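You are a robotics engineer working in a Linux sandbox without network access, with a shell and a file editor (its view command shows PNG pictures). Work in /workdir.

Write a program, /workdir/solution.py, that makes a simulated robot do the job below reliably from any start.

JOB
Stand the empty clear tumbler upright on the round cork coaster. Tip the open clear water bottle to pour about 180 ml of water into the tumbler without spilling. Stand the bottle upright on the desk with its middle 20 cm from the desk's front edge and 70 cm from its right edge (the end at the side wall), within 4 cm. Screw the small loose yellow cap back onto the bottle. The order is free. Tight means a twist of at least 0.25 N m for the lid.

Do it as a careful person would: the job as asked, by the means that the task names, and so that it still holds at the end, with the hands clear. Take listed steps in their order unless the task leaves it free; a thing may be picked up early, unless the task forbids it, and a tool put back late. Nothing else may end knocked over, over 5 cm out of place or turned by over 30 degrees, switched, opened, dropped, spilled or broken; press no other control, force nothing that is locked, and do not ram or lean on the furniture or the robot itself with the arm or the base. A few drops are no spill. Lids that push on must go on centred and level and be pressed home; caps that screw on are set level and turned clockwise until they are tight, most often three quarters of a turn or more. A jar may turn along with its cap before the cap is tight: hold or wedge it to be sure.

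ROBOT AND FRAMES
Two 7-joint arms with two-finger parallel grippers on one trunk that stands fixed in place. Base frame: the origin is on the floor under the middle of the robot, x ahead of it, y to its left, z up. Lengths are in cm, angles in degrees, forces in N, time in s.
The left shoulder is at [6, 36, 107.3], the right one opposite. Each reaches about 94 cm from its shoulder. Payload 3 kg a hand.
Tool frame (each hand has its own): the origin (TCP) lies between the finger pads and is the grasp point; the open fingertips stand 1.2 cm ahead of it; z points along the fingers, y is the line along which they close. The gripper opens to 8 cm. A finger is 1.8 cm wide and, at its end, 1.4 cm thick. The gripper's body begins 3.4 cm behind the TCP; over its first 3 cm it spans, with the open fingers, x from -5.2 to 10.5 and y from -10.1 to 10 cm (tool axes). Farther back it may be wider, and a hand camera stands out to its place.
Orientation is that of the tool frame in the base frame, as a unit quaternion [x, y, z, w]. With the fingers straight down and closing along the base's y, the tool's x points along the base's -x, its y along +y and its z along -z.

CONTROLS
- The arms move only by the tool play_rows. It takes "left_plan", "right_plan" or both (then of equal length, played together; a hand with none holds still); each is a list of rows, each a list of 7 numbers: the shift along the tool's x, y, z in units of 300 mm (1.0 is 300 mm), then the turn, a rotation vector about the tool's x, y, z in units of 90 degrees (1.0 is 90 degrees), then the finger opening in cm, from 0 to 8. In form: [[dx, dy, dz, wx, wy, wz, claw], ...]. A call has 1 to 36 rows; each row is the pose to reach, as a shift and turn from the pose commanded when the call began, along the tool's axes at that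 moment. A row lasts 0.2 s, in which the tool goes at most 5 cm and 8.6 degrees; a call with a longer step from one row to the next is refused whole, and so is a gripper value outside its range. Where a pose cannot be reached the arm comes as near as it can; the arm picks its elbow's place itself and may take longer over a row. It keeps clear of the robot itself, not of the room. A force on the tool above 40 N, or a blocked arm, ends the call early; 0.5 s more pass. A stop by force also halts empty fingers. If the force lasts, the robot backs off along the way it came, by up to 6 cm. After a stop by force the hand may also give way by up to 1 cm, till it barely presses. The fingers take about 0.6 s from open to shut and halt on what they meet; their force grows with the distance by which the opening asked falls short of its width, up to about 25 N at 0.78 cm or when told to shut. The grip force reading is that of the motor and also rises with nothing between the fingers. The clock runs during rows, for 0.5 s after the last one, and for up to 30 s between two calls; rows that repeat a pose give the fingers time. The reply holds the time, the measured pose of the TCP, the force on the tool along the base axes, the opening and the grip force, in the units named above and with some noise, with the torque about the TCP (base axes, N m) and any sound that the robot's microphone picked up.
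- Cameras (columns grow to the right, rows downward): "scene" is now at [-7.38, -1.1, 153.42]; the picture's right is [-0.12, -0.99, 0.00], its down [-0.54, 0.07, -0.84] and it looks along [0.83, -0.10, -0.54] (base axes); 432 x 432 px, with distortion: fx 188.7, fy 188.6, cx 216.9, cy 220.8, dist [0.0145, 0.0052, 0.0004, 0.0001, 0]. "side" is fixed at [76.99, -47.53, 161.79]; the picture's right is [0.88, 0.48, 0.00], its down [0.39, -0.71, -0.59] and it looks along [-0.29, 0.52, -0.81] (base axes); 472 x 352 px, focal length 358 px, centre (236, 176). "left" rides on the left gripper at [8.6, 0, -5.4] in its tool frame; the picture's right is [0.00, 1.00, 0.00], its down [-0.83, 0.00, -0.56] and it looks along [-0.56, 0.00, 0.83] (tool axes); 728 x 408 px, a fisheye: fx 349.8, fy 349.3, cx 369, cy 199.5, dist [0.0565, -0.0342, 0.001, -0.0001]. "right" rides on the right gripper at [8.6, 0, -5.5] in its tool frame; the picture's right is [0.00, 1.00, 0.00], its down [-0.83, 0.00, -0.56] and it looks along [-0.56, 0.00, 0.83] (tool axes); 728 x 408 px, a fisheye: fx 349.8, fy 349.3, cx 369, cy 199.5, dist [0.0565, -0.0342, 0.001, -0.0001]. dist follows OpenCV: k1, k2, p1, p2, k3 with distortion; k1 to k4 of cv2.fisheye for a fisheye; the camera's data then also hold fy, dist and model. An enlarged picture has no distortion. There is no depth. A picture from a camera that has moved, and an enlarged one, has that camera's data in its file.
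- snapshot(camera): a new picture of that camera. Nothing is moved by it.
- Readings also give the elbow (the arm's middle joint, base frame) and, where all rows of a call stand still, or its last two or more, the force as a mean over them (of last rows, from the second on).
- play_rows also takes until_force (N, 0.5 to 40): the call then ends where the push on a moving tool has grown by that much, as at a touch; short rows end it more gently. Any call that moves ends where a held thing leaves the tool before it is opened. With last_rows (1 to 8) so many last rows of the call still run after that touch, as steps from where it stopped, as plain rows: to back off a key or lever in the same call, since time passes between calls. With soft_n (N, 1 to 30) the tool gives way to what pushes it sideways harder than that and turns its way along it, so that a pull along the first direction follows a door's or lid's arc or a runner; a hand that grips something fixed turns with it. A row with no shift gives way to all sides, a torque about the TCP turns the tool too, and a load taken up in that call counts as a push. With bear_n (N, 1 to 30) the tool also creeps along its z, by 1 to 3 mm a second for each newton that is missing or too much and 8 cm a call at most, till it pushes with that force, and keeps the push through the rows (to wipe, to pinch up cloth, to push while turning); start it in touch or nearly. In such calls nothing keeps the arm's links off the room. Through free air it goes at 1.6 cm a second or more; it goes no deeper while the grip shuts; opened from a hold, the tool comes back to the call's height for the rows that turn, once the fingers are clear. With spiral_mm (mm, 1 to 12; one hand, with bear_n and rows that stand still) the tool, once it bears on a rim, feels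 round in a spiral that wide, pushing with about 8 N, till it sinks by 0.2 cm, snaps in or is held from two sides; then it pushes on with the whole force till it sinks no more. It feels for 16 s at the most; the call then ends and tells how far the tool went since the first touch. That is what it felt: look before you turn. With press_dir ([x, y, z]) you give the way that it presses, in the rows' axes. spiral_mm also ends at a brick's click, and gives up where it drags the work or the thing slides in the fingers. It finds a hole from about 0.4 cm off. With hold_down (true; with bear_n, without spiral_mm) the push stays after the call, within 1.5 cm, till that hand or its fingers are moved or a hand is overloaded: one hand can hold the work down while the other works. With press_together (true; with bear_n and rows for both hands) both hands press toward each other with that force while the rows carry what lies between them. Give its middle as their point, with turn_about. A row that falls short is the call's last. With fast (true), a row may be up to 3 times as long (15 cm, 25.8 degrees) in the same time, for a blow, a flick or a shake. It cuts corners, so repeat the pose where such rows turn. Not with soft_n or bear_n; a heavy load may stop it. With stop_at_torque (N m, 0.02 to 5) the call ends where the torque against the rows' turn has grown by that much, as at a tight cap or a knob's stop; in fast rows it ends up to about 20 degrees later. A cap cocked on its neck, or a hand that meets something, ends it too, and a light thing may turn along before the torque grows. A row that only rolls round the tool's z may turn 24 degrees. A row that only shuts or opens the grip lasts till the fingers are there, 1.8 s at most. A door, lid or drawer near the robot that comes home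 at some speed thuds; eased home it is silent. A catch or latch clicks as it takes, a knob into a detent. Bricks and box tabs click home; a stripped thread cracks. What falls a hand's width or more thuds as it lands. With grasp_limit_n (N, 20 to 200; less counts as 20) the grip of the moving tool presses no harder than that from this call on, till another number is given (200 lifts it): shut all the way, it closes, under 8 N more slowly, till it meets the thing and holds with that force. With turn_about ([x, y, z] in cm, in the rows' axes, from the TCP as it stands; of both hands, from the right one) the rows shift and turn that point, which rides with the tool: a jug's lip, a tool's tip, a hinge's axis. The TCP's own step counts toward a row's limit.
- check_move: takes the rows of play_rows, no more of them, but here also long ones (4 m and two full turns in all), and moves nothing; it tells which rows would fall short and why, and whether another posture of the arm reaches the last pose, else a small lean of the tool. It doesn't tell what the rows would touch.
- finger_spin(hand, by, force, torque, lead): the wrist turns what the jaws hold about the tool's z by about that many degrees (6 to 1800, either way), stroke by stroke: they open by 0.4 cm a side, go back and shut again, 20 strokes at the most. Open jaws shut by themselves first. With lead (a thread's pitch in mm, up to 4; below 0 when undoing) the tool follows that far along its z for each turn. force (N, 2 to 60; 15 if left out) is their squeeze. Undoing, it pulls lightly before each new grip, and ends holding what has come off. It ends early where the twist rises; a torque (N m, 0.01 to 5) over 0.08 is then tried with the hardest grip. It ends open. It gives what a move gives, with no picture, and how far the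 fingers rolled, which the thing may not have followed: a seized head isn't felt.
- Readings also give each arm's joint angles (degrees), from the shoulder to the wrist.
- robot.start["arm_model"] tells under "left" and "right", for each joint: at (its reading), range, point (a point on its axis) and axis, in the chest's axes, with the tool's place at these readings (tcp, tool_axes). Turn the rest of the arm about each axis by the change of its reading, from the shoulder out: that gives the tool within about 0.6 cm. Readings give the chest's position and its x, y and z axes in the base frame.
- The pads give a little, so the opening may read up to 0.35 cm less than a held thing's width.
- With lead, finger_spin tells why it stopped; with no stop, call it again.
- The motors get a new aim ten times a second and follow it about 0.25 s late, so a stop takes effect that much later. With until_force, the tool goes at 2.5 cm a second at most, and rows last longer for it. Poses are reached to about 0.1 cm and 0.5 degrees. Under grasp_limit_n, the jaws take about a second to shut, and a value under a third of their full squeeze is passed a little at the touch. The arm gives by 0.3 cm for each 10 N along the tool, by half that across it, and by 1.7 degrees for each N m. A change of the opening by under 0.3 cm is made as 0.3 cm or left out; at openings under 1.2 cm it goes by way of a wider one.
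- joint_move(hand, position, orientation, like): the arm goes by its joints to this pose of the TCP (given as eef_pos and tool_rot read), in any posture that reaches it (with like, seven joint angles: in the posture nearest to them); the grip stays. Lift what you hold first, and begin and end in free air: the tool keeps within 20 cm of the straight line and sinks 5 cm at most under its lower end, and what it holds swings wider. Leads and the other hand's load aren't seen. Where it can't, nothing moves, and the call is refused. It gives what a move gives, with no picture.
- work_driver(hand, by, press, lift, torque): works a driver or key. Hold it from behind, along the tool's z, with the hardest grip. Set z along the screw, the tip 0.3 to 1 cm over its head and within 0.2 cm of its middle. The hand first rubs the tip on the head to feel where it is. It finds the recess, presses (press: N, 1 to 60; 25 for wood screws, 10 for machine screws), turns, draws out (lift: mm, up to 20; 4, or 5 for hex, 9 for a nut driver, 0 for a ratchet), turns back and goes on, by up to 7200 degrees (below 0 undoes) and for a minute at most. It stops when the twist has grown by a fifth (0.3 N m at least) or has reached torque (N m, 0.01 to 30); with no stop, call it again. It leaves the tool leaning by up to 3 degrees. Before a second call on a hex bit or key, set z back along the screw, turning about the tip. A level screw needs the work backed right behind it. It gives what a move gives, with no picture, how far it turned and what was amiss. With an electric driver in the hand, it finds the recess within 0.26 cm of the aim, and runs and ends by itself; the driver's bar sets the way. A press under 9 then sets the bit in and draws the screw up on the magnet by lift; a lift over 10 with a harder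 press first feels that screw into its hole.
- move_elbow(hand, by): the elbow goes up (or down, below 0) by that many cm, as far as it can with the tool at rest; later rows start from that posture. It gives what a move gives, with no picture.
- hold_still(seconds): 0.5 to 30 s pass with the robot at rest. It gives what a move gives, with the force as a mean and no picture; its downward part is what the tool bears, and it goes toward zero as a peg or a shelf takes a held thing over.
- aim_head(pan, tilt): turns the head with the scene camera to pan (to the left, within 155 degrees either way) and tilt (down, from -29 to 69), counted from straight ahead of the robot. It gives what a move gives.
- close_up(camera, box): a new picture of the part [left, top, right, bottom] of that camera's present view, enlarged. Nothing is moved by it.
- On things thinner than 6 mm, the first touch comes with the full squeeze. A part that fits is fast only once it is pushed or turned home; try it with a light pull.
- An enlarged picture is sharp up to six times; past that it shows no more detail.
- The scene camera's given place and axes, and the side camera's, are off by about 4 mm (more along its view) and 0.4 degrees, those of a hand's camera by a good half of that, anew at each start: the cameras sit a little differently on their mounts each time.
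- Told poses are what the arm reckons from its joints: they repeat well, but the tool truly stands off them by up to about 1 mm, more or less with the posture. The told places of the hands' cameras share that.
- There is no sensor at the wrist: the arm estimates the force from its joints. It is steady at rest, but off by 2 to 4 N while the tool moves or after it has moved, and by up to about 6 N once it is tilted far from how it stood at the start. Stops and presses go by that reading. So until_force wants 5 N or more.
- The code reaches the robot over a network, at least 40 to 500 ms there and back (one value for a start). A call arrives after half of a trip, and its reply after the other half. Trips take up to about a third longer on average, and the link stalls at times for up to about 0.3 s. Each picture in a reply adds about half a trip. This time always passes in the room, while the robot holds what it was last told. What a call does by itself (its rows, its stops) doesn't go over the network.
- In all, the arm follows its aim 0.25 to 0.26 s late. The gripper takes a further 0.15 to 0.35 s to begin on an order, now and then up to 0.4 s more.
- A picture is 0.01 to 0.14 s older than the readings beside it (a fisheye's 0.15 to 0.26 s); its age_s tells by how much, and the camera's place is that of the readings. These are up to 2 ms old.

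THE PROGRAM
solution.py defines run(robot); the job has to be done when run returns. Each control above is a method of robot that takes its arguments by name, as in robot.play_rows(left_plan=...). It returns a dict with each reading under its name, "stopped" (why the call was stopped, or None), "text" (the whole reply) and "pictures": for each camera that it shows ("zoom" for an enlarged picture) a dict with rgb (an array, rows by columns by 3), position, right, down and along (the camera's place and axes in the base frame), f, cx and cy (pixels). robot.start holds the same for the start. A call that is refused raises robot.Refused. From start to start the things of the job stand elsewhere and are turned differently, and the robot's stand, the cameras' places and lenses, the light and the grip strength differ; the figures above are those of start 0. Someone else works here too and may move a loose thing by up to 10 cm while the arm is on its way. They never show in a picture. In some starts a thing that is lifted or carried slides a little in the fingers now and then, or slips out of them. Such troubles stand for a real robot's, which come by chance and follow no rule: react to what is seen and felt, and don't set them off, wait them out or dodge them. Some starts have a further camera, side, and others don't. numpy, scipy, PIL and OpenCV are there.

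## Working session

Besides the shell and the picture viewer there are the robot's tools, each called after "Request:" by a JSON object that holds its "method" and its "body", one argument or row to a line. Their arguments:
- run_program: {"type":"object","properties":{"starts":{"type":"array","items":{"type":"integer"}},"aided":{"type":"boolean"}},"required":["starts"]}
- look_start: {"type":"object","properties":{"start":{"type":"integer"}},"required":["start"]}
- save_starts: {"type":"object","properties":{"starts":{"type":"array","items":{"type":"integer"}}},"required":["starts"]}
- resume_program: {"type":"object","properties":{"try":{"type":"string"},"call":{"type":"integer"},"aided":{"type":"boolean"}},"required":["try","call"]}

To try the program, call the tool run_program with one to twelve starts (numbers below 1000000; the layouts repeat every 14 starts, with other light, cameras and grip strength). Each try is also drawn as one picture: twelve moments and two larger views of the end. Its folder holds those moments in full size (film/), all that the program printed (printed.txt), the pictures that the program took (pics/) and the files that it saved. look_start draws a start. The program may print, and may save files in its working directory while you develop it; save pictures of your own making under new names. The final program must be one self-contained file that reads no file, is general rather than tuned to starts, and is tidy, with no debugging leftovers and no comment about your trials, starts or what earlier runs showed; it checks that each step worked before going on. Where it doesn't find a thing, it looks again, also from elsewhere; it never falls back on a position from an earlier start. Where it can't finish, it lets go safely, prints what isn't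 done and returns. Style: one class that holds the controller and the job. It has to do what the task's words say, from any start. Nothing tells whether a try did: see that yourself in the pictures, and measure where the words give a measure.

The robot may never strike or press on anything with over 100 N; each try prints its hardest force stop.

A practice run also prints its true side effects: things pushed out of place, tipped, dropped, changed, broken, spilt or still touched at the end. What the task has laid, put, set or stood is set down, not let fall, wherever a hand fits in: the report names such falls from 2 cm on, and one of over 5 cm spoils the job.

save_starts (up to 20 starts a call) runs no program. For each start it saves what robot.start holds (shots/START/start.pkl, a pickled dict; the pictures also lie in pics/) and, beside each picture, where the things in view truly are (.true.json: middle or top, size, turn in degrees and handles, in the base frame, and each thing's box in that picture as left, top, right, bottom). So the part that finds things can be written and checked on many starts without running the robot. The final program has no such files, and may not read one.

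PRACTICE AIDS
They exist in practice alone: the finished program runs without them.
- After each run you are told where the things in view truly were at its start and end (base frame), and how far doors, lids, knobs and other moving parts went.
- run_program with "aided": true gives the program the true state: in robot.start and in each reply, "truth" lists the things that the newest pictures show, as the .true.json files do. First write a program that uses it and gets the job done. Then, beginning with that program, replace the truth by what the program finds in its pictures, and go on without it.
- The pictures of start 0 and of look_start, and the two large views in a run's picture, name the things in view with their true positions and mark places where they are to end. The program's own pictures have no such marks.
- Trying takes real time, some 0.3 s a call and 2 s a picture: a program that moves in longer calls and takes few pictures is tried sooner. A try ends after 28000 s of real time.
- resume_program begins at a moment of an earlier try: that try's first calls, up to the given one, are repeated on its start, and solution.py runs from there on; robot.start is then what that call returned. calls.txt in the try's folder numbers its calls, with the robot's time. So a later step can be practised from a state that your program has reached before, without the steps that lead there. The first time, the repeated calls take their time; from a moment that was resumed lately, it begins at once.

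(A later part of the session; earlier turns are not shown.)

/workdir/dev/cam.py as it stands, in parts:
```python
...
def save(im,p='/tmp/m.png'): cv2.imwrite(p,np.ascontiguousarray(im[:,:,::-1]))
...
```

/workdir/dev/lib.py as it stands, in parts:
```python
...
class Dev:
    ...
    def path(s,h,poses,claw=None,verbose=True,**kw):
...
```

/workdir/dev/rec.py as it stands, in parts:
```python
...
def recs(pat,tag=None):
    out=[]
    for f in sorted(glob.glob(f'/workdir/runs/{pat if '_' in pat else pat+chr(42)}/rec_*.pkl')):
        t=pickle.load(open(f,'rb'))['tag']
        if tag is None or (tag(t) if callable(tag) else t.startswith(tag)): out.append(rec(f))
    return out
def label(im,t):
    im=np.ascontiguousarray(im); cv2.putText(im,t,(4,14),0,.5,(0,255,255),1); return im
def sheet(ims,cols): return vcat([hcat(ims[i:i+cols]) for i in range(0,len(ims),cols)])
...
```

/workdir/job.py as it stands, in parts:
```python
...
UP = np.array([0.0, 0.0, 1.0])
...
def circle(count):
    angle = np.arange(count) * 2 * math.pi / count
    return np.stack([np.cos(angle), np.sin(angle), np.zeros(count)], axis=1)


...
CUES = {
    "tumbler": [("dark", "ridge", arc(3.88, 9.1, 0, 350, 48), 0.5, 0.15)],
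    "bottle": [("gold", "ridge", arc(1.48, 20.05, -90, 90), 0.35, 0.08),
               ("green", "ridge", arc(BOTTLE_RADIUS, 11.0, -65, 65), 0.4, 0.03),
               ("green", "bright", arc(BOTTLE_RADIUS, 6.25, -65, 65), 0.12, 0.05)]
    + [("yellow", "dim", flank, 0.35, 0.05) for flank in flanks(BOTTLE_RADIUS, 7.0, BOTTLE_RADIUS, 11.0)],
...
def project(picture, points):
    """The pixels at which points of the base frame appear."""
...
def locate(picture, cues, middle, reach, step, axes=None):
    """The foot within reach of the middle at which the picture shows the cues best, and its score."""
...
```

```bash
cd /workdir; cat job.py | sed -n 900,1300p
```

```text
            spot = self.carry(hand, self.top_of_coaster(), ignore=("coaster",))
            if not (self.look(hand, "coaster") or self.look(OTHER[hand], "coaster")):
                raise Setback("the coaster is no longer where it was seen")
            if apart(spot, self.place["coaster"]) < 0.5:
                break
        self.set_down(hand, DESK_TOP + COASTER_HEIGHT)
        self.let_go(hand)
        if not (self.look(hand, "tumbler", "coaster") and self.tumbler_is_placed()):
            raise Setback("the tumbler is not seen in the middle of the coaster")
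        self.rest("left")

    def top_of_coaster(self):
        return [self.place["coaster"] + UP * COASTER_HEIGHT]

    def bring_out_bottle(self):
        """Take the tumbler aside for a while, and stand the bottle where the tumbler won't bar the left hand."""
        spots = self.free_spots((8, 14, 20), range(-12, 37, 6), 13, ("tumbler", "cap"))
        extra = self.costs_of_spots("left", "bottle", spots) + apart(spots, self.place["bottle"]) / 30
        self.transfer("right", "tumbler", self.free_spots((6, 12), (-26, -20, -14), 12, ("coaster", "bottle", "cap")))
        self.rest("right")
        self.transfer("left", "bottle", spots, extra)
        self.rest("left")
        self.place_tumbler()
        self.rest("right")

    def turn_left_hand_level(self):
        """Swing the left wrist over, high above the desk, into the posture for gripping from the side."""
        if self.is_level("left"):
            return
        self.travel("left", np.array([*REST["left"][:3], 0.0, 0.0, 0.0]))
        orientation = Rotation.from_matrix(turn_of(SIDE_GRIP_POSE)).as_quat()
        self.state = self.robot.joint_move(hand="left", position=SIDE_GRIP_POSE[:3].tolist(),
                                           orientation=orientation.tolist(), like=SIDE_GRIP_POSTURE)
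        self.pose["left"] = SIDE_GRIP_POSE.copy()
        self.resume_from_reading("left")
        self.check("left", self.state["stopped"])

    def rest(self, hand):
        """Take a hand up and aside, to where its camera overlooks the desk."""
        self.travel(hand, SIDE_GRIP_POSE if self.is_level(hand) else REST[hand])

    def pouring_pose(self, yaw, way, tilt):
        """The left hand's pose with the bottle tilted toward the tumbler; way 1 tips it to the hand's right."""
        _, foot, axes = self.load["left"]
        forward = heading(yaw - 90 * way)
        lip = foot + axes[:, 2] * BOTTLE_HEIGHT + [0, way * MOUTH_RADIUS, 0]
        short = LIP_SHORT + 4.0 * max(0.0, 1 - tilt / 45)
        pose = pose_with(self.place["tumbler"] - forward * short, lip, yaw, 90, 180 + way * max(tilt, AIM_TILT))
        cos, sin, _ = heading(tilt)
        foot_clear = self.carry_height("left") - foot[0] * cos + BOTTLE_RADIUS * sin
        hand_clear = DESK_TOP + 1.7 + math.hypot(10.2 * sin, 5.3 * cos)
        rim_clear = self.place["tumbler"][2] + TUMBLER_HEIGHT + 3.0 - (lip[0] - 3.0) * cos
        pose[2], pose[5] = max(foot_clear, hand_clear, rim_clear), 180 + way * tilt
        return pose

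    def plan_pour(self):
        """From which side to pour, and the right hand's pose for watching the level meanwhile."""
        sides = list(itertools.product(SIDE_GRIP_YAWS, (1, -1)))
        paths = np.array([[self.pouring_pose(*side, tilt) for tilt in (0, 30, AIM_TILT, 75, 95)] for side in sides])
        cost, tilted = self.rehearse("left", paths, ("tumbler", "coaster"), other_arm=NO_ARM)
        upright_cost, upright = self.rehearse("left", paths[:, :1], other_arm=NO_ARM)
        cost += upright_cost / 2 + [(way < 0) * 1.5 + abs(yaw - self.pose["left"][3]) / 150 for yaw, way in sides]
        target = self.place["tumbler"] + UP * 6.0
        cos, sin, _ = heading(WATCH_DIP)
        views = np.array([pose_with(target - reach * (heading(yaw) * cos - UP * sin), CAMERA_IN_TOOL, yaw, WATCH_PITCH)
                          for yaw in range(-30, 150, 10) for reach in (24, 29, 35)])
        eyes = views[:, :3] + turn_of(views) @ CAMERA_IN_TOOL
        sights = eyes[:, None] + (target - eyes)[:, None] * np.linspace(0, 1, 12)[:, None]
        best = (np.inf, None, None)
        for choice in np.argsort(cost)[:5]:
            if cost[choice] < best[0]:
                pouring = self.arm_balls("left", tilted[choice])
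                busy = np.vstack([pouring, self.arm_balls("left", upright[choice]), self.arm_balls("left")])
                total = cost[choice] + self.rehearse("right", views[:, None], other_arm=busy)[0]
                blocking = pouring[np.linalg.norm(pouring[:, :3] - target, axis=1) > 9]
                gaps = np.linalg.norm(sights[:, :, None] - blocking[:, :3], axis=3) - blocking[:, 3]
                total += np.where(gaps.min(axis=(1, 2)) < 4.5, np.inf, apart(eyes, target) / 20)
                yaw, way = sides[choice]
                total += (1 + np.cos(np.radians(views[:, 3] - yaw + 90 * way))) / 2  # best seen against the stream
                if total.min() < best[0]:
                    best = (total.min(), sides[choice], views[np.argmin(total)])
        if best[1] is None:
            raise Setback("no pose is found to pour from")
        return best[1:]

    def pour_water(self):
        if self.poured > POUR_ML - POUR_SLACK:
            return
        self.park_cap(needed=False)
        self.rest("right")
        self.look("right")
        self.turn_left_hand_level()
        if not self.can_take("left", "bottle") and self.can_take("left", "bottle", ignore=("tumbler",)):
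            self.bring_out_bottle()
        self.take("left", "bottle")
        self.look("right")
        if not self.tumbler_is_placed():
            raise Setback("the tumbler is no longer on the coaster")
        side, view = self.plan_pour()
        self.travel("right", view)
        self.lift("left")
        if not self.carry_to("left", self.pouring_pose(*side, 0)):
            raise Setback("there is no way to carry the bottle to the tumbler")
        self.pour(side)
        self.rest("right")
        self.stand_bottle_for_capping()

    def pour(self, side):
        """Tilt the bottle by ever smaller steps while watching the level, and in the end turn it upright again."""
        try:
            self.tilt_to(side, AIM_TILT, 15)
            view = self.aim_lip()
            kept = bottle_capacity(AIM_TILT)
            while self.poured < POUR_ML - POUR_SLACK:
                rise = 0.0
                while self.poured + rise < POUR_ML:
                    step = np.clip((POUR_ML - 35 - self.poured) / 2.5, 3, 22)
                    kept -= step
                    if kept < (30 if self.poured else 150):
                        raise Setback("no water is seen to flow")
                    self.tilt_to(side, tilt_that_keeps(kept), 8)
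                    rise = self.read_level(*view, step)
                self.tilt_to(side, tilt_that_keeps(kept) - 12, 20)
                self.state = self.robot.hold_still(seconds=1.0)
                self.read_level(*view, 0.0)
                kept += rise
        finally:
            self.tilt_to(side, 0, 20)

    def tilt_to(self, side, tilt, rate):
        """Turn the bottle along its pouring path at up to that many degrees a second."""
        now = (self.pose["left"][5] - 180) * side[1]
        count = min(36, max(3, math.ceil(abs(tilt - now) / rate * 5)))
        poses = np.array([self.pouring_pose(*side, angle) for angle in np.linspace(now, tilt, count + 1)[1:]])
        self.check("left", self.play("left", poses))

    def aim_lip(self):
        """Before any water flows, see that the tumbler is still there and how the bottle lies in the fingers.

        Gives the part of the picture that shows the tumbler, and its foot as that picture has it.
        """
        picture, tumbler = self.photograph("right"), self.place["tumbler"]
        tool = self.measured("left")[1]
        along = tool @ self.load["left"][2][:, 2]
        axes = np.array([tool[:, 2], np.cross(along, tool[:, 2]), along])
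        foot, score = locate(picture, CUES["ring"], self.foot_of_load("left"), (2.5, 0, 4.0), 0.15, axes)
        if score > LEAST_SCORE["ring"]:
            self.correct_load("left", foot)
        box = self.box_around(picture, tumbler + UP * 7, 130)
        picture = self.photograph("right", box)
        foot, score = locate(picture, CUES["near rim"] + CUES["tumbler wall"], tumbler, (5, 5, 0), 0.25)
        if score < LEAST_SCORE["tumbler wall"] or apart(foot, tumbler) > 1.8:
            raise Setback("the tumbler is not seen under the lip")
        foot, score = locate(picture, CUES["near rim"], tumbler, (0, 0, 0.4), 0.05)
        return box, foot if score > LEAST_SCORE["near rim"] else tumbler

    def read_level(self, box, foot, step):
        """Update the amount in the tumbler after that much more was tipped out; tells by how much it rose."""
        levels = np.arange(1.75, TUMBLER_HEIGHT - 0.6, 0.03)
        volumes = np.array([tumbler_volume(level) for level in levels])
        scores = match(self.photograph("right", box), CUES["water"], foot + levels[:, None] * UP)
        scores -= 0.12 * ((volumes < self.poured - 10) | (volumes > self.poured + step + 30))
        before = self.poured
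        if scores.max() > LEAST_SCORE["water"]:
            self.poured = volumes[np.argmax(scores)]
        elif self.poured:
            self.poured += step
        return max(self.poured - before, 0.0)

    def stand_bottle_for_capping(self):
        """Stand the bottle where both hands reach it well; the left hand keeps hold of it."""
        if self.joints("left")[1] > SUNKEN_ARM:
            self.state = self.robot.move_elbow(hand="left", by=5)
            self.resume_from_reading("left")
        spots = self.free_spots((4.5, 6, 10, 14, 18, 22), range(-22, 16, 3), 11, ("coaster", "tumbler", "cap"))
        above = [[pose_with(spot + UP * height, [0, 0, 0], 20, 0) for height in (23, 19)] for spot in spots]
        extra = self.rehearse("right", above, other_arm=NO_ARM)[0] + apart(spots, self.foot_of_load("left")) / 30
        extra += [max(24 - apart(spot, self.place["cap"]), 0) / 4 + 4 * (spot[0] < self.front + 5) for spot in spots]
        self.carry("left", spots, extra)
        self.set_down("left", DESK_TOP)

    def fit_cap(self):
        if self.cap_is_tight:
            return
        self.park_cap(needed=True)
        if not self.load["left"]:
            self.turn_left_hand_level()
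            self.take("left", "bottle")
            self.lift("left")
            self.stand_bottle_for_capping()
        self.set_claw("left", HOLDS["left", "bottle"].opening)  # lets the bottle settle upright
        self.set_claw("left", 0.0)
        self.check("left")
        self.take("right", "cap", level=True)
        self.lift("right")
        box = self.box_around(self.photograph("right"), self.foot_of_load("right") - UP, 110)
        above = self.pose_over_neck()
        for attempt in range(ATTEMPTS):
            try:
                if not attempt:
                    self.bring_cap_to(above)
                if (self.cap_is_seated() or self.seat_cap(box)) and self.screw_cap(box):
                    break
                self.rise_to(above)
            except Setback:
                if self.holds("right") or apart(self.pose["right"], above) > BOTTLE_RADIUS:
                    raise
                self.take_cap_from_neck(box, above)
        else:
            raise Setback("the cap does not go on")
        self.cap_is_tight = True
        self.let_go("right")

    def pose_over_neck(self):
        """Where the cap hovers over the bottle, with room for the wrist to turn clockwise."""
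        over = self.place["bottle"] + UP * (BOTTLE_HEIGHT + HOVER)
        poses = np.array([pose_with(over, self.load["right"][1], yaw, 0) for yaw in YAWS["right"]])
        down = np.array([0, 0, -2.0, 0, 0, 0])
        paths = [[pose, pose + down, pose + down - [0, 0, 0, FIRST_TURN, 0, 0]] for pose in poses]
        cost, _ = self.rehearse("right", paths, ("bottle",))
        if not np.isfinite(cost.min()):
            raise Setback("the right hand can't get over the bottle")
        return poses[np.argmin(cost + np.abs(poses[:, 3] - self.pose["right"][3]) / 200)]

    def bring_cap_to(self, above):
        """Carry the cap low toward the bottle, then up over it."""
        start = self.pose["right"]
        beside = start + (above - start) * [1, 1, 0, 1, 0, 0] * max(0.0, 1 - 17 / apart(start, above))
        if self.rehearse("right", [[beside]], jump=False)[0][0] < 3:
            self.move("right", beside, CARRY_SPEED)
        self.travel("right", above, speed=12)

    def rise_to(self, above):
        self.move("right", shifted(self.pose["right"], UP * (above[2] - self.pose["right"][2])), speed=2)
        self.move("right", above)

    def take_cap_from_neck(self, box, above):
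        """Grip a cap again that has slipped onto the bottle; a squeeze from each side levels and centres it."""
        self.load["right"] = self.grips("right", "cap")[0][2]
        self.set_claw("right", 7.0)
        self.rise_to(above)
        self.see_neck(self.photograph("right", box))
        grip = pose_with(self.place["bottle"] + UP * CAP_SEATED, self.load["right"][1], above[3], 0)
        self.move("right", shifted(grip, UP * (above[2] - grip[2])))
        self.feel_down("right", grip[2])
        for turn in (0, -90, 0):
            self.set_claw("right", HOLDS["right", "cap"].opening)
            self.move("right", grip + [0, 0, 0, turn, 0, 0])
            self.set_claw("right", 0.0)
        self.check("right")
        self.see_cap(box)

    def see_neck(self, picture):
        """Measure the bottle by its collar; tells whether that shows."""
        foot, score = locate(picture, CUES["collar"], self.place["bottle"], (2.0, 2.0, 0), 0.07)
        if score > LEAST_SCORE["collar"]:
            self.place["bottle"] = foot
        return score > LEAST_SCORE["collar"]

    def see_cap(self, box, and_neck=True):
        """Measure the cap between the fingers and the neck under it; tells whether they show."""
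        picture = self.photograph("right", box)
        cap, score = locate(picture, CUES["held cap"], self.foot_of_load("right"), (0.7, 0.7, 1.0), 0.07)
        if score < LEAST_SCORE["held cap"]:
            return False
        self.correct_load("right", cap)
        return not and_neck or self.see_neck(picture)

    def cap_on_bottle(self):
        """The middle of the cap's lower edge, counted from the bottle's foot."""
        return self.foot_of_load("right") - self.place["bottle"]

    def cap_is_seated(self):
        return self.cap_on_bottle()[2] < CAP_SEATED + 0.3

    def seat_cap(self, box):
        """Centre the cap by sight and let it down; tells whether it has dropped over the neck."""
        if not self.see_cap(box):
            raise Setback("the cap is not seen over the neck")
        self.move("right", shifted(self.pose["right"], UP * (BOTTLE_HEIGHT + 0.4) - self.cap_on_bottle()), speed=3)
        self.see_cap(box)
        self.move("right", shifted(self.pose["right"], -self.cap_on_bottle() * [1, 1, 0]))
        self.feel_down("right", self.pose["right"][2] - self.cap_on_bottle()[2] + CAP_SEATED, beyond=0.3, speed=0.8)
        self.see_cap(box)
        if not self.cap_is_seated():
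            self.play("right", [self.pose["right"]] * 10, bear_n=8, spiral_mm=4)
            self.see_cap(box)
        return self.cap_is_seated()

    def screw_cap(self, box):
        """Start the thread under a light push, then turn until tight; a cap that jams is taken off again."""
        seated, axis, yaw = self.cap_on_bottle()[2], self.foot_of_load("right"), self.pose["right"][3]
        poses = [pose_with(axis, self.load["right"][1], yaw - turn, 0) for turn in np.linspace(0, FIRST_TURN, 17)[1:]]
        self.play("right", poses, bear_n=5, stop_at_torque=0.3)
        axis = self.foot_of_load("right")
        self.set_claw("right", HOLDS["right", "cap"].opening)
        self.move("right", shifted(self.pose["right"], (axis - self.measured("right")[0]) * [1, 1, 0]))
        self.correct_load("right", axis)
        firm = self.spin_cap(720, TIGHT_TORQUE)
        self.see_cap(box, and_neck=False)
        if firm and self.cap_on_bottle()[2] < seated - (CAP_SEATED - CAP_TIGHT) / 2:
            return True
        self.spin_cap(-540)
        self.set_claw("right", 0.0)
        return False

    def spin_cap(self, angle, torque=1.0):
        """Turn the cap along its thread; tells whether the twist rose to that torque."""
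        self.state = self.robot.finger_spin(hand="right", by=angle, lead=math.copysign(THREAD_PITCH_MM, angle),
                                            torque=torque, force=25)
        self.resume_from_reading("right")
        return "torque asked for" in self.state["text"]

    def bottle_spots(self):
        """The points at the bottle's place that the coaster leaves free, the nearest first."""
        offsets = np.vstack([[0, 0, 0]] + [radius * circle(12) for radius in (1.0, 2.0, 3.0)])
        free = apart(self.goal + offsets, self.place["coaster"]) > COASTER_RADIUS + BOTTLE_RADIUS + 0.8
        return (self.goal + offsets[free])[:4]

    def bottle_is_placed(self):
        miss = apart(self.place["bottle"], self.goal)
        return miss < GOAL_TOLERANCE and any(miss < apart(self.bottle_spots()[:1], self.goal) + 1.5)

    def place_bottle(self):
        """The right hand takes the bottle by its cap before the left one lets go of it."""
        if self.bottle_is_placed():
            return
        spots = self.bottle_spots()
        if not len(spots):
            raise Setback("the coaster lies on the bottle's place")
        self.take("right", "bottle", spots)
        if self.load["left"]:
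            self.let_go("left")
            self.rest("left")
        self.lift("right")
        self.look("left")
        self.carry("right", spots, extra=2 * apart(spots, self.goal), ignore=("coaster",))
        self.set_down("right", DESK_TOP)
        self.let_go("right")
        if not (self.look("right", "bottle") and self.bottle_is_placed()):
            raise Setback("the bottle is not seen at its place")

    def free_hands(self):
        """Stand down whatever a hand still holds and take both hands clear."""
        for hand in ("right", "left"):
            if self.load[hand]:
                if self.holds(hand) and self.load[hand][0] not in self.place:
                    self.put_aside(hand)
                self.let_go(hand)
            self.rise_clear(hand)
            self.rest(hand)

    def put_aside(self, hand):
        """Stand a load down where it hangs or, if there is no room, on a free spot nearby."""
        foot = self.foot_of_load(hand)
        below = shifted(self.pose[hand], UP * (DESK_TOP - foot[2]))
        if foot[0] < self.front + 5 or self.rehearse(hand, [[below]], jump=False)[0][0] > 5:
            self.rise_clear(hand)
            spots = self.free_spots(range(6, 30, 4), range(-44, 30, 4), 11.0, tuple(OUTLINES))
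            spots = sorted(spots, key=lambda spot: apart(spot, foot))[:12]
            self.carry(hand, spots, apart(spots, foot) / 10)
        self.set_down(hand, DESK_TOP)

    def rise_clear(self, hand):
        """Go straight up out of a tight place, as far as it takes."""
        poses = [shifted(self.pose[hand], UP * up) for up in range(0, 24, 2)]
        clear = np.argmax(np.isfinite(self.rehearse(hand, [[pose] for pose in poses])[0]))
        if clear:
            self.move(hand, poses[clear], speed=5)

    def open_points(self):
        """What is still to do, as far as was last seen."""
        seen = "bottle" in self.place and "coaster" in self.place
        done = {"stand the tumbler on the coaster": self.tumbler_is_placed(),
                "pour the water": self.poured > POUR_ML - POUR_SLACK,
                "screw the cap on": self.cap_is_tight,
                "stand the bottle at its place": seen and self.bottle_is_placed()}
        return [point for point, is_done in done.items() if not is_done]

    def work(self):
        """Do what is still open; after a setback, begin again with free hands and a new look at the desk."""
        for rounds_left in range(ROUNDS, -1, -1):
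            try:
                self.free_hands()
                self.survey()
                if not rounds_left or not self.open_points():
                    break
                for step in (self.place_tumbler, self.pour_water, self.fit_cap, self.place_bottle):
                    step()
            except (Setback, self.robot.Refused) as setback:
                print("Setback:", setback)
        left_open = self.open_points()
        print("Not done: " + ", ".join(left_open) if left_open else f"Done, with {self.poured:.0f} ml in the tumbler")


def run(robot):
    PouringJob(robot).work()
```

```bash
cd /workdir; cat solution.py; cat dev/rec.py; ls runs | tail -20; cat runs/040_start165/log.txt | cut -c1-220 | head -80
```

```text
import sys, os; sys.path.insert(0, '/workdir/dev'); import aided
def run(robot):
    n = int(os.getcwd().rsplit('start', 1)[1].split('/')[0]) if 'start' in os.getcwd() else 0
    cls = {156: aided.Lefty, 163: aided.Lefty, 165: aided.Lefty, 155: aided.Hidden, 164: aided.Hidden, 166: aided.LeftCap}.get(n, aided.Dry)
    print(cls.__name__)
    aided.logged_run(cls, robot, ('SLIP', 'MOVED', 'Setback', 'heard', 'SLID', 'HAND'))
import sys,glob,pickle; sys.path[:0]=['/workdir','/workdir/dev']
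import numpy as np, cv2
from cam import *
np.set_printoptions(precision=2,suppress=True,linewidth=200)
def rec(f):
    d=pickle.load(open(f,'rb')); d['pic']['rgb']=cv2.imdecode(d['png'],1)[:,:,::-1].copy(); d['file']=f; d['n']=int(f[-7:-4]); return calib(d)
def recs(pat,tag=None):
    out=[]
    for f in sorted(glob.glob(f'/workdir/runs/{pat if '_' in pat else pat+chr(42)}/rec_*.pkl')):
        t=pickle.load(open(f,'rb'))['tag']
        if tag is None or (tag(t) if callable(tag) else t.startswith(tag)): out.append(rec(f))
    return out
def label(im,t):
    im=np.ascontiguousarray(im); cv2.putText(im,t,(4,14),0,.5,(0,255,255),1); return im
def sheet(ims,cols): return vcat([hcat(ims[i:i+cols]) for i in range(0,len(ims),cols)])
def foot(d,n):
    t=d['truth'][n]
    return np.array([*t.get('top',t.get('centre'))[:2],75. if n=='coaster' else t['foot_top_z'][0]])

_cal={}
def calib(d):
    """corrects the camera place of a record made without calibration"""
    import job
    from scipy.spatial.transform import Rotation
    if d.get('calibrated') or d['camera'] not in ('left','right'): return d
    n=int(d['file'].split('_start')[1].split('/')[0]); h=d['camera']
    if (n,h) not in _cal:
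        st=pickle.load(open(f'/workdir/shots/{n}/start.pkl','rb')); R=Rotation.from_quat(st[h+'_tool_rot']).as_matrix(); t=np.array(st[h+'_eef_pos'])
        f,sc=job.locate(st['pictures'][h],job.CUES['pads'],t,(.9,.9,.9),.08,R.T); _cal[n,h]=R.T@(t-f)
    d['pic']['position']=d['pic']['position']+job.turn_of(d['pose'][h])@_cal[n,h]; d['calibrated']=True; return d
035_start1014
035_start1015
035_start1016
035_start1017
035_start1018
035_start1019
035_start1020
035_start1021
036_start1019
037_start1019
038_start1017
039_start1019
040_start1017
040_start1019
040_start155
040_start156
040_start163
040_start164
040_start165
040_start166
[6] t=7 w=23 survey {'tumbler': [57.1, 0.9], 'coaster': [73.5, 6.0], 'bottle': [66.2, 17.2], 'cap': [63.9, 9.1]} err {'tumbler': (-0.2, -0.1, 0.0), 'coaster': (-0.2, -0.4, 0.0), 'bottle': (-0.1, -0.1, 0.0)} goal [72.95 -
[7] t=7 w=31 HAND tumbler left
[15] t=28 w=79 took left tumbler [ 56.67  -2.64  83.24 -10.   -10.     0.  ] 0.5
[20] t=37 w=117 down left tumbler [73.49  5.98 75.79] 0.47
[36] t=69 w=199 took left bottle [ 66.22  17.48  83.   -40.    90.   180.  ] 6.08
[37] t=69 w=202 pour plan ((-35, 1), array([65.39, -3.46, 91.16, 50.  , 40.  ,  0.  ]))
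[50] t=114 w=418 SLID down left bottle [ 59.03 -16.02  78.4 ] 6.04
[54] t=124 w=504 HAND cap right
[57] t=130 w=572 look right ('cap',) False {'cap': (-0.9, 15.2, 0.0)}
[60] t=135 w=629 look right ('cap',) False {}
Setback: the cap is no longer where it was seen
[64] t=140 w=682 survey {'coaster': [73.5, 6.0], 'cap': [64.6, -6.2], 'tumbler': [73.4, 6.1], 'bottle': [58.6, -15.7]} err {'coaster': (-0.2, -0.4, 0.0), 'tumbler': (-0.1, -0.0, 0.0), 'bottle': (-0.4, 0.1, 0.0)} goal [72
[64] t=140 w=682 HAND cap right
[74] t=165 w=808 took right cap [ 64.89  -6.25  76.59 200.    21.     0.  ] 3.07
[79] t=176 w=858 down right cap [ 66.96 -35.98  75.01] 3.07
[90] t=199 w=950 took left bottle [ 58.55 -15.55  83.   -65.    90.   180.  ] 6.04
[95] t=207 w=993 down left bottle [ 58.98 -12.99  75.02] 6.04
[105] t=224 w=1069 took right cap [ 66.92 -35.65  76.35 180.     0.     0.  ] 3.04
[111] t=232 w=1122 cap True [ 0.09 -0.01 22.66] true (array([ 0.  ,  0.  , 22.64]), 0, 0) load [-0.11  0.21  1.28]
[113] t=234 w=1133 cap True [ 0.05 -0.03 21.77] true (array([-0.1 ,  0.  , 21.74]), 0, 0) load [-0.08  0.2   1.29]
[116] t=239 w=1162 cap True [-0.02  0.03 20.66] true (array([ 0.  ,  0.  , 20.64]), 0, 0) load [-0.16  0.15  1.33]
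  [120] t=273 finger_spin stopped: the twist at the wrist rose to the torque asked for
[120] t=273 w=1341 spin (720, 0.4) True 1.0, 0.0], [0.0, 0.0, 1.0]] | head pan, tilt: [-1.1, 52.8] | fingers rolled: 164.0 | strokes: 4 | stopped: the twist at the wrist rose to the torque asked for
[121] t=273 w=1346 cap True [ 0.04  0.33 20.3 ] true (array([ 0.  ,  0.  , 20.34]), 0, 0) load [-0.19  0.12  1.02]
[133] t=294 w=1451 took right bottle [ 58.88 -13.23  96.73 110.     0.     0.  ] 3.07
[141] t=310 w=1547 down right bottle [72.99 -9.12 75.02] 3.07
[150] t=324 w=1592 survey {'coaster': [73.5, 6.0], 'tumbler': [73.4, 6.0], 'bottle': [72.5, -9.3]} err {'coaster': (-0.2, -0.4, 0.0), 'tumbler': (-0.1, -0.1, 0.0), 'bottle': (-0.4, -0.4, 0.0)} goal [72.95 -9.1 ] [-0.05 -
Done, with 180 ml in the tumbler
```

```bash
cd /workdir; cat dev/aided.py; sed -n 30,56p runs/040_start165/calls.txt | cut -c1-200; cat runs/040_start164/log.txt | cut -c1-200 | head -20
```

```text
import sys,pickle,os,time; sys.path[:0]=['/workdir','/workdir/dev']
import numpy as np, job, kin, cam
from job import *
np.set_printoptions(precision=2,suppress=True,linewidth=200)
T0=time.time()
NAMES={'tumbler':'tumbler','coaster':'coaster','bottle':'water bottle','cap':'lid'}
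class Recorder:
    """passes calls on; keeps every picture with the truth"""
    def __init__(s,robot): s._r=robot; s.start=robot.start; s.Refused=robot.Refused; s.n=0; s.tag=''; s.truth=kin.things(robot.start) if 'truth' in robot.start else {}; s.job=None
    def __getattr__(s,name):
        f=getattr(s._r,name)
        def call(**k):
            r=f(**k); s.n+=1
            if r.get('stopped') and 'until_force' not in k: print(f"  [{s.n}] t={r['t']:.0f} {name} stopped: {r['stopped'][:150]}")
            if 'sound' in r['text'] or 'heard' in r['text']: print(f"  [{s.n}]",[l for l in r['text'].split('\n') if 'sound' in l or 'heard' in l])
            if name in('snapshot','close_up'):
                s.seen=kin.things(r) if 'truth' in r else {}; s.truth.update(s.seen); j=s.job
                pic=r['pictures']['zoom' if name=='close_up' else k['camera']]
                ok,enc=cv2.imencode('.png',pic['rgb'][:,:,::-1])
                pickle.dump(dict(calibrated=True,meas={h:j.measured(h) for h in OTHER},poured=j.poured,pic={**pic,'rgb':None,'position':pic['position']+j.measured(k['camera'])[1]@j.camera_error[k['camera']]},png=enc,tag=s.tag,camera=k['camera'],truth={n:s.truth.get(v) for n,v in {**NAMES,'desk':'desk'}.items()},seen=[n for n,v in NAMES.items() if v in s.seen],
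                    state={a:b for a,b in r.items() if a not in('pictures','truth','text')},pose=j.pose,load=j.load,place=j.place,claw=j.claw),open(f'rec_{s.n:03d}.pkl','wb'))
            return r
        return call
def foot_of(t,name):
    if name=='coaster': return np.array([*t.get('top',t.get('centre'))[:2],DESK_TOP])
    return np.array([*t['centre'][:2],t['foot_top_z'][0]])
class Logged(PouringJob):
    def __init__(s,robot):
        super().__init__(Recorder(robot)); s.robot.job=s
    def note(s,*a): print(f"[{s.robot.n}] t={s.state['t']:.0f} w={time.time()-T0:.0f}",*a)
    def take(s,hand,name,*a,**k):
        super().take(hand,name,*a,**k); s.note('took',hand,name,s.pose[hand],s.state[hand+'_opening'])
    def set_down(s,hand,h):
        super().set_down(hand,h); s.note('down' if abs(s.foot_of_load(hand)[2]-h)<.4 else 'SLID down',hand,s.load[hand][0],s.foot_of_load(hand),s.state[hand+'_opening'])
class Seeing(Logged):
    """the real program, with a log of how its beliefs compare with the truth"""
    def photograph(s,hand,box=None):
        f=sys._getframe(1); s.robot.tag=f.f_code.co_name+' '+' '.join(f.f_locals.get('names',())); return super().photograph(hand,box)
    def errs(s):
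        return {n:tuple((f-foot_of(s.robot.seen[NAMES[n]],n)).round(1).tolist()) for n,f in s.place.items() if NAMES[n] in s.robot.seen}
    def survey(s):
        super().survey(); d=s.robot.truth.get('desk')
        s.note('survey',{n:f[:2].round(1).tolist() for n,f in s.place.items()},'err',s.errs(),'goal',s.goal[:2],d and s.goal[:2]-d['top'][:2]+[22.5,12])
    def find(s,pictures,name,known=None):
        r=super().find(pictures,name,known)
        if r is not None and known is not None and apart(r,known)>1.3: s.note('MOVED?',name,known,'->',r)
        return r
    def look(s,hand,*names):
        r=super().look(hand,*names); e=s.errs(); s.note('look',hand,names,r,{n:v for n,v in e.items() if n in names or max(map(abs,v))>1}); return r
    def plan_pour(s):
        r=super().plan_pour(); s.note('pour plan',r); return r
    def aim_lip(s):
        a=s.load['left'][1]; r=super().aim_lip(); s.note('aim',s.load['left'][1]-a,r[1]-s.place['tumbler']); s.levels=[]; return r
    def read_level(s,box,foot,step):
        r=super().read_level(box,foot,step); s.levels.append(f"{abs(s.pose['left'][5]-180):.1f}:{s.poured:.0f}")
        if not step: s.note('levels',' '.join(s.levels)); s.levels=[]
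        return r
    def see_cap(s,box,and_neck=True):
        r=super().see_cap(box,and_neck); t=s.robot.truth; o=None
        if 'lid' in t: o=np.array(t['lid']['centre'])-UP*.66-foot_of(t['water bottle'],'bottle'),t['lid']['tilt'],t['water bottle']['tilt']
        s.note('cap',r,s.cap_on_bottle(),'true',o,'load',s.load['right'][1]); return r
    def spin_cap(s,*a):
        r=super().spin_cap(*a); s.note('spin',a,r,s.state['text'][-150:].replace('\n',' | ')); return r
class Weighing(Seeing):
    def weigh(s):
        """left hand holds the standing bottle"""
        p=s.pose['left'].copy(); F=[]
        for claw in (0.,8.):
            if claw: s.set_claw('left',claw)
            s.move('left',shifted(p,UP*1.7),speed=3); r=s.robot.hold_still(seconds=4); F.append(r['left_wrist_force'])
            s.move('left',shifted(p,UP*.15),speed=3)
        s.move('left',p,speed=3); s.set_claw('left',0.); s.note('WEIGH',np.array(F[0])-F[1],F)
    def take(s,hand,name,*a,**k):
        super().take(hand,name,*a,**k)
        if hand=='left' and not s.poured: s.weigh()
    def stand_bottle_for_capping(s):
        super().stand_bottle_for_capping(); s.set_claw('left',8.); s.set_claw('left',0.); s.weigh()
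class Dropping(Seeing):
    """no pour; lets the cap go at several moments"""
    def __init__(s,robot,plan): super().__init__(robot); s.poured=180; s.plan=list(plan)
    def drop(s):
        s.state=s.robot.play_rows(right_plan=[[0,0,0,0,0,0,4.]]*4+[[0,0,0,0,0,0,0]]*6); s.robot.tag='dropped'; r=s.robot.snapshot(camera='right')
        s.note('DROP',s.plan.pop(0),s.pose['right'],s.state['right_opening'],{k:v for k,v in s.robot.truth['lid'].items() if k in('centre','tilt')},s.place['bottle'])
    def place_tumbler(s): pass
    def open_points(s): return [p for p in super().open_points() if 'tumbler' not in p]
    def seat_cap(s,box):
        if s.plan and s.plan[0][0]=='neck':
            _,off,h=s.plan[0]; s.see_cap(box); s.move('right',shifted(s.pose['right'],UP*(21.3+h-s.cap_on_bottle()[2])),speed=2); s.move('right',shifted(s.pose['right'],np.array([off*.7,-off*.7,21.3+h])-s.cap_on_bottle())); s.drop(); s.check('right')
        return super().seat_cap(box)
    def cap_is_seated(s): return super().cap_is_seated() and not s.plan
    def take_cap_from_neck(s,box,above):
        super().take_cap_from_neck(box,above); s.note('RETAKEN',s.cap_on_bottle(),s.state['right_opening'])
class Dry(Seeing):
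    """the whole job but the tilting"""
    def pour(s,side): s.poured=180
    def check(s,hand,stopped=None):
        try: super().check(hand,stopped)
        except Setback as e:
            s.robot.tag='slip'; s.robot.snapshot(camera='right'); n=s.load[hand] and s.load[hand][0]
            s.note('SLIP',hand,n,s.pose[hand],str(e)[:60],n and {k:v for k,v in s.robot.truth[NAMES[n]].items() if k in('centre','tilt')}); raise
    def note(s,*a):
        if a[0] in('look',) and a[3] and all(max(map(abs,v))<.7 for v in a[4].values()): return
        super().note(*a)
def logged_run(cls,robot,words=('SLIP','MOVED','Setback','heard','SLID')):
    import contextlib
    with open('log.txt','w') as f, contextlib.redirect_stdout(f): cls(robot).work()
    L=open('log.txt').read().split('\n'); print('\n'.join([l[:170] for l in L if any(w in l for w in words)][:8]+L[-2:]))
class Lefty(Dry):
    """the right hand is taken to be unable to place the tumbler"""
    def hand_for(s,name,*a,**k):
        if name=='tumbler': s.stuck=('right','tumbler')
        r=super().hand_for(name,*a,**k); s.note('HAND',name,r); return r
class LeftCap(Dry):
    def can_take(s,hand,name,*a,**k):
        return False if (hand,name)==('right','cap') and s.place['cap'][1]>-2 and not s.is_level('left') else super().can_take(hand,name,*a,**k)
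    def hand_for(s,name,*a,**k):
        r=super().hand_for(name,*a,**k); s.note('HAND',name,r); return r
class Hidden(Dry):
    once=True
    def can_take(s,hand,name,*a,**k):
        if (hand,name)==('left','bottle') and s.once: s.once=False; s.note('HAND hidden'); return False
        return super().can_take(hand,name,*a,**k)
30 56.7 s play_rows
31 56.8 s snapshot
32 63.4 s play_rows
33 63.5 s snapshot
34 64.8 s play_rows
35 66.9 s play_rows
36 68.9 s play_rows
37 69.1 s snapshot
38 73.3 s play_rows
39 76.0 s play_rows
40 76.1 s snapshot
41 83.5 s play_rows
42 83.7 s snapshot
43 87.5 s play_rows
44 88.1 s snapshot
45 94.0 s play_rows
46 100.6 s play_rows
47 111.6 s play_rows
48 111.7 s snapshot
49 113.2 s play_rows
50 114.3 s play_rows
51 116.4 s play_rows
52 118.3 s play_rows
53 120.0 s play_rows
54 123.8 s play_rows
55 128.0 s play_rows
56 130.0 s play_rows
[6] t=7 w=23 survey {'tumbler': [61.1, -13.8], 'coaster': [61.1, 18.5], 'bottle': [71.4, 18.0], 'cap': [62.0, 7.8]} err {'tumbler': (0.0, -0.2, 0.0), 'coaster': (0.1, -0.2, 0.0), 'bottle': (-0.0, -0.0
[14] t=28 w=70 took right cap [61.89  7.83 76.35 70.    0.    0.  ] 3.04
[19] t=43 w=113 down right cap [ 67.35 -35.97  75.01] 3.04
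[31] t=68 w=173 took right tumbler [ 64.5  -14.88  83.24  70.    10.     0.  ] 0.52
[37] t=80 w=218 down right tumbler [61.11 18.49 75.86] 0.49
[44] t=96 w=256 HAND hidden
[52] t=116 w=300 took right tumbler [60.05 21.99 83.94 20.   20.    0.  ] 0.49
[56] t=129 w=342 down right tumbler [ 59.39 -25.98  75.29] 0.46
[68] t=156 w=405 took left bottle [ 71.31  18.48  83.   -45.    90.   180.  ] 5.8
[74] t=171 w=483 SLID down left bottle [61.35 35.92 78.61] 5.83
[87] t=198 w=576 took right tumbler [ 58.94 -22.36  83.1   10.     0.     0.  ] 0.43
[92] t=211 w=641 down right tumbler [61.05 18.51 75.75] 0.41
[105] t=240 w=737 took left bottle [ 61.44  36.13  83.   -45.    90.   180.  ] 5.83
[106] t=240 w=741 pour plan ((-45, 1), array([54.82,  7.51, 91.16, 60.  , 40.  ,  0.  ]))
[118] t=290 w=963 down left bottle [59.39 -0.92 74.98] 5.83
[128] t=311 w=1052 took right cap [ 67.39 -35.89  76.35  10.     0.     0.  ] 3.04
[134] t=322 w=1108 cap True [ 0.38 -0.18 22.67] true (array([ 0.4 , -0.1 , 22.64]), 0, 0) load [ 0.02 -0.    1.37]
[136] t=324 w=1119 cap True [ 0.03  0.07 21.67] true (array([ 0.  ,  0.1 , 21.64]), 0, 0) load [0.04 0.03 1.35]
[139] t=328 w=1146 cap True [ 0.   -0.02 20.63] true (array([ 0.  ,  0.  , 20.64]), 0, 0) load [0.01 0.02 1.34]
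  [143] t=365 finger_spin stopped: the twist at the wrist rose to the torque asked for
```

```bash
cd /workdir; cat > /tmp/a.py <<'E'
import sys; sys.path.insert(0,'/workdir/dev')
from rec import *
import job
for run in ('040_start165','040_start164'):
    R=recs(run,'check_slide')
    ims=[]
    for d in R:
        print(run,d['n'],d['tag'],d.keys() if d is R[0] else '')
        t=d['truth'].get('bottle')
        print('  pose',d['pose']['left'],'truth',t)
        ims.append(label(d['pic']['rgb'],f"{run} {d['n']}"))
    save(sheet(ims,2),f'/tmp/{run}.png') if False else cv2.imwrite(f'/tmp/{run}.png',sheet(ims,2)[:,:,::-1])
E
python /tmp/a.py
```

```text
040_start165 40 check_slide  dict_keys(['calibrated', 'meas', 'poured', 'pic', 'png', 'tag', 'camera', 'truth', 'seen', 'state', 'pose', 'load', 'place', 'claw', 'file', 'n'])
  pose [ 66.22  17.48  86.5  -40.    90.   180.  ] truth {'name': 'water bottle', 'centre': [66.4, 17.3, 85.7], 'size': [6.4, 6.4, 21.3], 'yaw': 163.0, 'tilt': 1, 'foot_top_z': [75.0, 96.4]}
040_start165 42 check_slide  
  pose [ 82.32  19.51  86.51 -35.    90.   180.  ] truth {'name': 'water bottle', 'centre': [82.5, 19.5, 85.8], 'size': [6.4, 6.4, 21.3], 'yaw': 168.0, 'tilt': 1, 'foot_top_z': [75.0, 96.5]}
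040_start165 44 check_slide  
  pose [ 82.32  19.51  86.51 -35.    90.   180.  ] truth {'name': 'water bottle', 'centre': [82.5, 19.5, 85.8], 'size': [6.4, 6.4, 21.3], 'yaw': 168.0, 'tilt': 1, 'foot_top_z': [75.0, 96.5]}
040_start165 48 check_slide  
  pose [ 58.75 -15.66  86.51 -60.    90.   180.  ] truth {'name': 'water bottle', 'centre': [59.0, -15.8, 85.8], 'size': [6.4, 6.4, 21.3], 'yaw': 143.0, 'tilt': 1, 'foot_top_z': [75.1, 96.5]}
040_start165 92 check_slide  
  pose [ 58.55 -15.55  86.5  -65.    90.   180.  ] truth {'name': 'water bottle', 'centre': [58.7, -15.9, 89.1], 'size': [6.4, 6.4, 21.3], 'yaw': 143.0, 'tilt': 0, 'foot_top_z': [78.4, 99.8]}
040_start165 94 check_slide  
  pose [ 58.76 -12.58  86.47 -65.    90.   180.  ] truth {'name': 'water bottle', 'centre': [58.9, -12.9, 89.1], 'size': [6.4, 6.4, 21.3], 'yaw': 142.0, 'tilt': 0, 'foot_top_z': [78.4, 99.7]}
040_start164 70 check_slide  dict_keys(['calibrated', 'meas', 'poured', 'pic', 'png', 'tag', 'camera', 'truth', 'seen', 'state', 'pose', 'load', 'place', 'claw', 'file', 'n'])
  pose [ 71.31  18.48  86.5  -45.    90.   180.  ] truth {'name': 'water bottle', 'centre': [71.6, 18.1, 85.7], 'size': [6.4, 6.4, 21.3], 'yaw': -89.0, 'tilt': 0, 'foot_top_z': [75.0, 96.3]}
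040_start164 72 check_slide  
  pose [ 61.08  36.27  86.58 -45.    90.   180.  ] truth {'name': 'water bottle', 'centre': [61.5, 35.7, 85.7], 'size': [6.4, 6.4, 21.3], 'yaw': -90.0, 'tilt': 0, 'foot_top_z': [75.0, 96.3]}
040_start164 109 check_slide  
  pose [ 61.44  36.13  86.5  -45.    90.   180.  ] truth {'name': 'water bottle', 'centre': [61.7, 35.9, 89.2], 'size': [6.4, 6.4, 21.3], 'yaw': -90.0, 'tilt': 0, 'foot_top_z': [78.5, 99.8]}
040_start164 111 check_slide  
  pose [ 72.17  30.01  86.48 -45.    90.   180.  ] truth {'name': 'water bottle', 'centre': [72.3, 29.7, 89.2], 'size': [6.4, 6.4, 21.3], 'yaw': -90.0, 'tilt': 0, 'foot_top_z': [78.6, 99.9]}
040_start164 113 check_slide  
  pose [ 72.17  30.01  86.48 -45.    90.   180.  ] truth {'name': 'water bottle', 'centre': [72.3, 29.7, 89.2], 'size': [6.4, 6.4, 21.3], 'yaw': -90.0, 'tilt': 0, 'foot_top_z': [78.5, 99.8]}
040_start164 117 check_slide  
  pose [ 59.01  -0.76  86.48 -35.    90.   180.  ] truth {'name': 'water bottle', 'centre': [59.2, -0.9, 89.2], 'size': [6.4, 6.4, 21.3], 'yaw': -80.0, 'tilt': 0, 'foot_top_z': [78.5, 99.8]}
```

```bash
cd /workdir; cat > /tmp/a.py <<'E'
import sys; sys.path.insert(0,'/workdir/dev')
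from rec import *
import job
from job import *
ims=[]
for run in sorted(glob.glob('/workdir/runs/040_*')):
    run=run.split('/')[-1]
    R=recs(run,'check_slide')
    for d in R:
        t=d['truth'].get('bottle'); pos,axes=d['meas']['left']
        f=pos+axes@d['load']['left'][1]; f[2]=75
        r=locate(d['pic'],CUES['near ring'],f,(1,1,1),0.15)
        print(run,d['n'],'true z',t['foot_top_z'][0],'score %.2f'%r[1],r[0]-f)
        if (run,d['n']) in (('040_start165',40),('040_start165',92),('040_start164',70),('040_start164',109)):
            im=d['pic']['rgb'].copy()
            c=CUES['near ring'][0][2]
            toward=(d['pic']['position']-f)*[1,1,0]; toward/=np.linalg.norm(toward)
            ax=np.array([toward,np.cross(UP,toward),UP])
            for p in job.project(d['pic'],f+c@ax): cv2.circle(im,tuple(int(v) for v in p),1,(255,0,0),-1)
            ims.append(label(im,f"{run} {d['n']}"))
cv2.imwrite('/tmp/m.png',sheet(ims,2)[:,:,::-1])
E
python /tmp/a.py
```

```text
040_start1017 56 true z 78.5 score 0.09 [ 1.16 -0.28 -0.66]
040_start1017 58 true z 78.5 score 0.20 [ 1.29  1.2  -0.45]
040_start1017 60 true z 78.5 score 0.20 [ 1.12  1.27 -0.47]
040_start1017 64 true z 78.5 score 0.07 [-0.81  1.13 -1.28]
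040_start1019 40 true z 78.5 score 0.10 [-1.03  0.9  -1.11]
040_start1019 42 true z 78.5 score 0.26 [0.99 1.05 0.11]
040_start1019 44 true z 78.5 score 0.26 [0.92 1.01 0.11]
040_start1019 48 true z 78.5 score 0.10 [-0.86  0.32 -1.26]
040_start1019 79 true z 78.5 score 0.09 [-1.03  0.81 -1.24]
040_start1019 81 true z 78.5 score 0.05 [ 1.14 -0.62 -1.14]
040_start155 74 true z 78.5 score 0.05 [-1.11  0.36 -1.22]
040_start155 76 true z 78.5 score 0.13 [-1.09  1.24 -0.81]
040_start155 113 true z 78.5 score 0.15 [-0.71  0.82 -0.92]
040_start155 115 true z 78.5 score 0.20 [ 1.31  0.84 -0.11]
040_start155 117 true z 78.5 score 0.19 [ 1.31  0.84 -0.11]
040_start155 121 true z 78.5 score 0.06 [-0.17  0.77 -0.96]
040_start156 62 true z 78.5 score 0.11 [-0.86 -1.16 -1.26]
040_start156 64 true z 78.4 score 0.26 [ 1.27  0.94 -0.15]
040_start156 67 true z 78.4 score 0.26 [ 1.24  0.99 -0.13]
040_start156 69 true z 78.5 score 0.16 [ 0.08  0.38 -1.03]
040_start163 104 true z 78.5 score 0.09 [ 0.75 -0.6  -0.45]
040_start163 107 true z 78.5 score 0.25 [ 1.31  0.86 -0.22]
040_start163 109 true z 78.5 score 0.24 [ 1.27  0.84 -0.21]
040_start163 113 true z 78.5 score 0.07 [-0.34  0.62 -1.31]
040_start164 70 true z 75.0 score 0.09 [ 0.98 -1.03 -0.39]
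040_start164 72 true z 75.0 score 0.12 [-0.49  0.77 -1.22]
040_start164 109 true z 78.5 score 0.13 [-0.73  1.11 -1.01]
040_start164 111 true z 78.6 score 0.19 [ 1.31  0.79 -0.47]
040_start164 113 true z 78.5 score 0.19 [ 1.27  0.79 -0.51]
040_start164 117 true z 78.5 score 0.10 [-1.29  0.96 -1.18]
040_start165 40 true z 75.0 score 0.09 [-0.64 -0.17 -1.29]
040_start165 42 true z 75.0 score 0.18 [ 0.69  1.24 -0.45]
040_start165 44 true z 75.0 score 0.18 [ 0.99  1.16 -0.45]
040_start165 48 true z 75.1 score 0.05 [-1.22  1.09 -1.07]
040_start165 92 true z 78.4 score 0.08 [ 0.66  0.38 -0.79]
040_start165 94 true z 78.4 score 0.06 [ 1.26 -0.38 -0.94]
040_start166 71 true z 78.5 score 0.14 [ 1.2   0.   -0.09]
040_start166 73 true z 78.5 score 0.08 [-1.2   1.31 -0.96]
040_start166 76 true z 78.5 score 0.09 [-1.13  1.27 -0.98]
040_start166 78 true z 78.5 score 0.09 [-0.94  1.01 -0.88]
```

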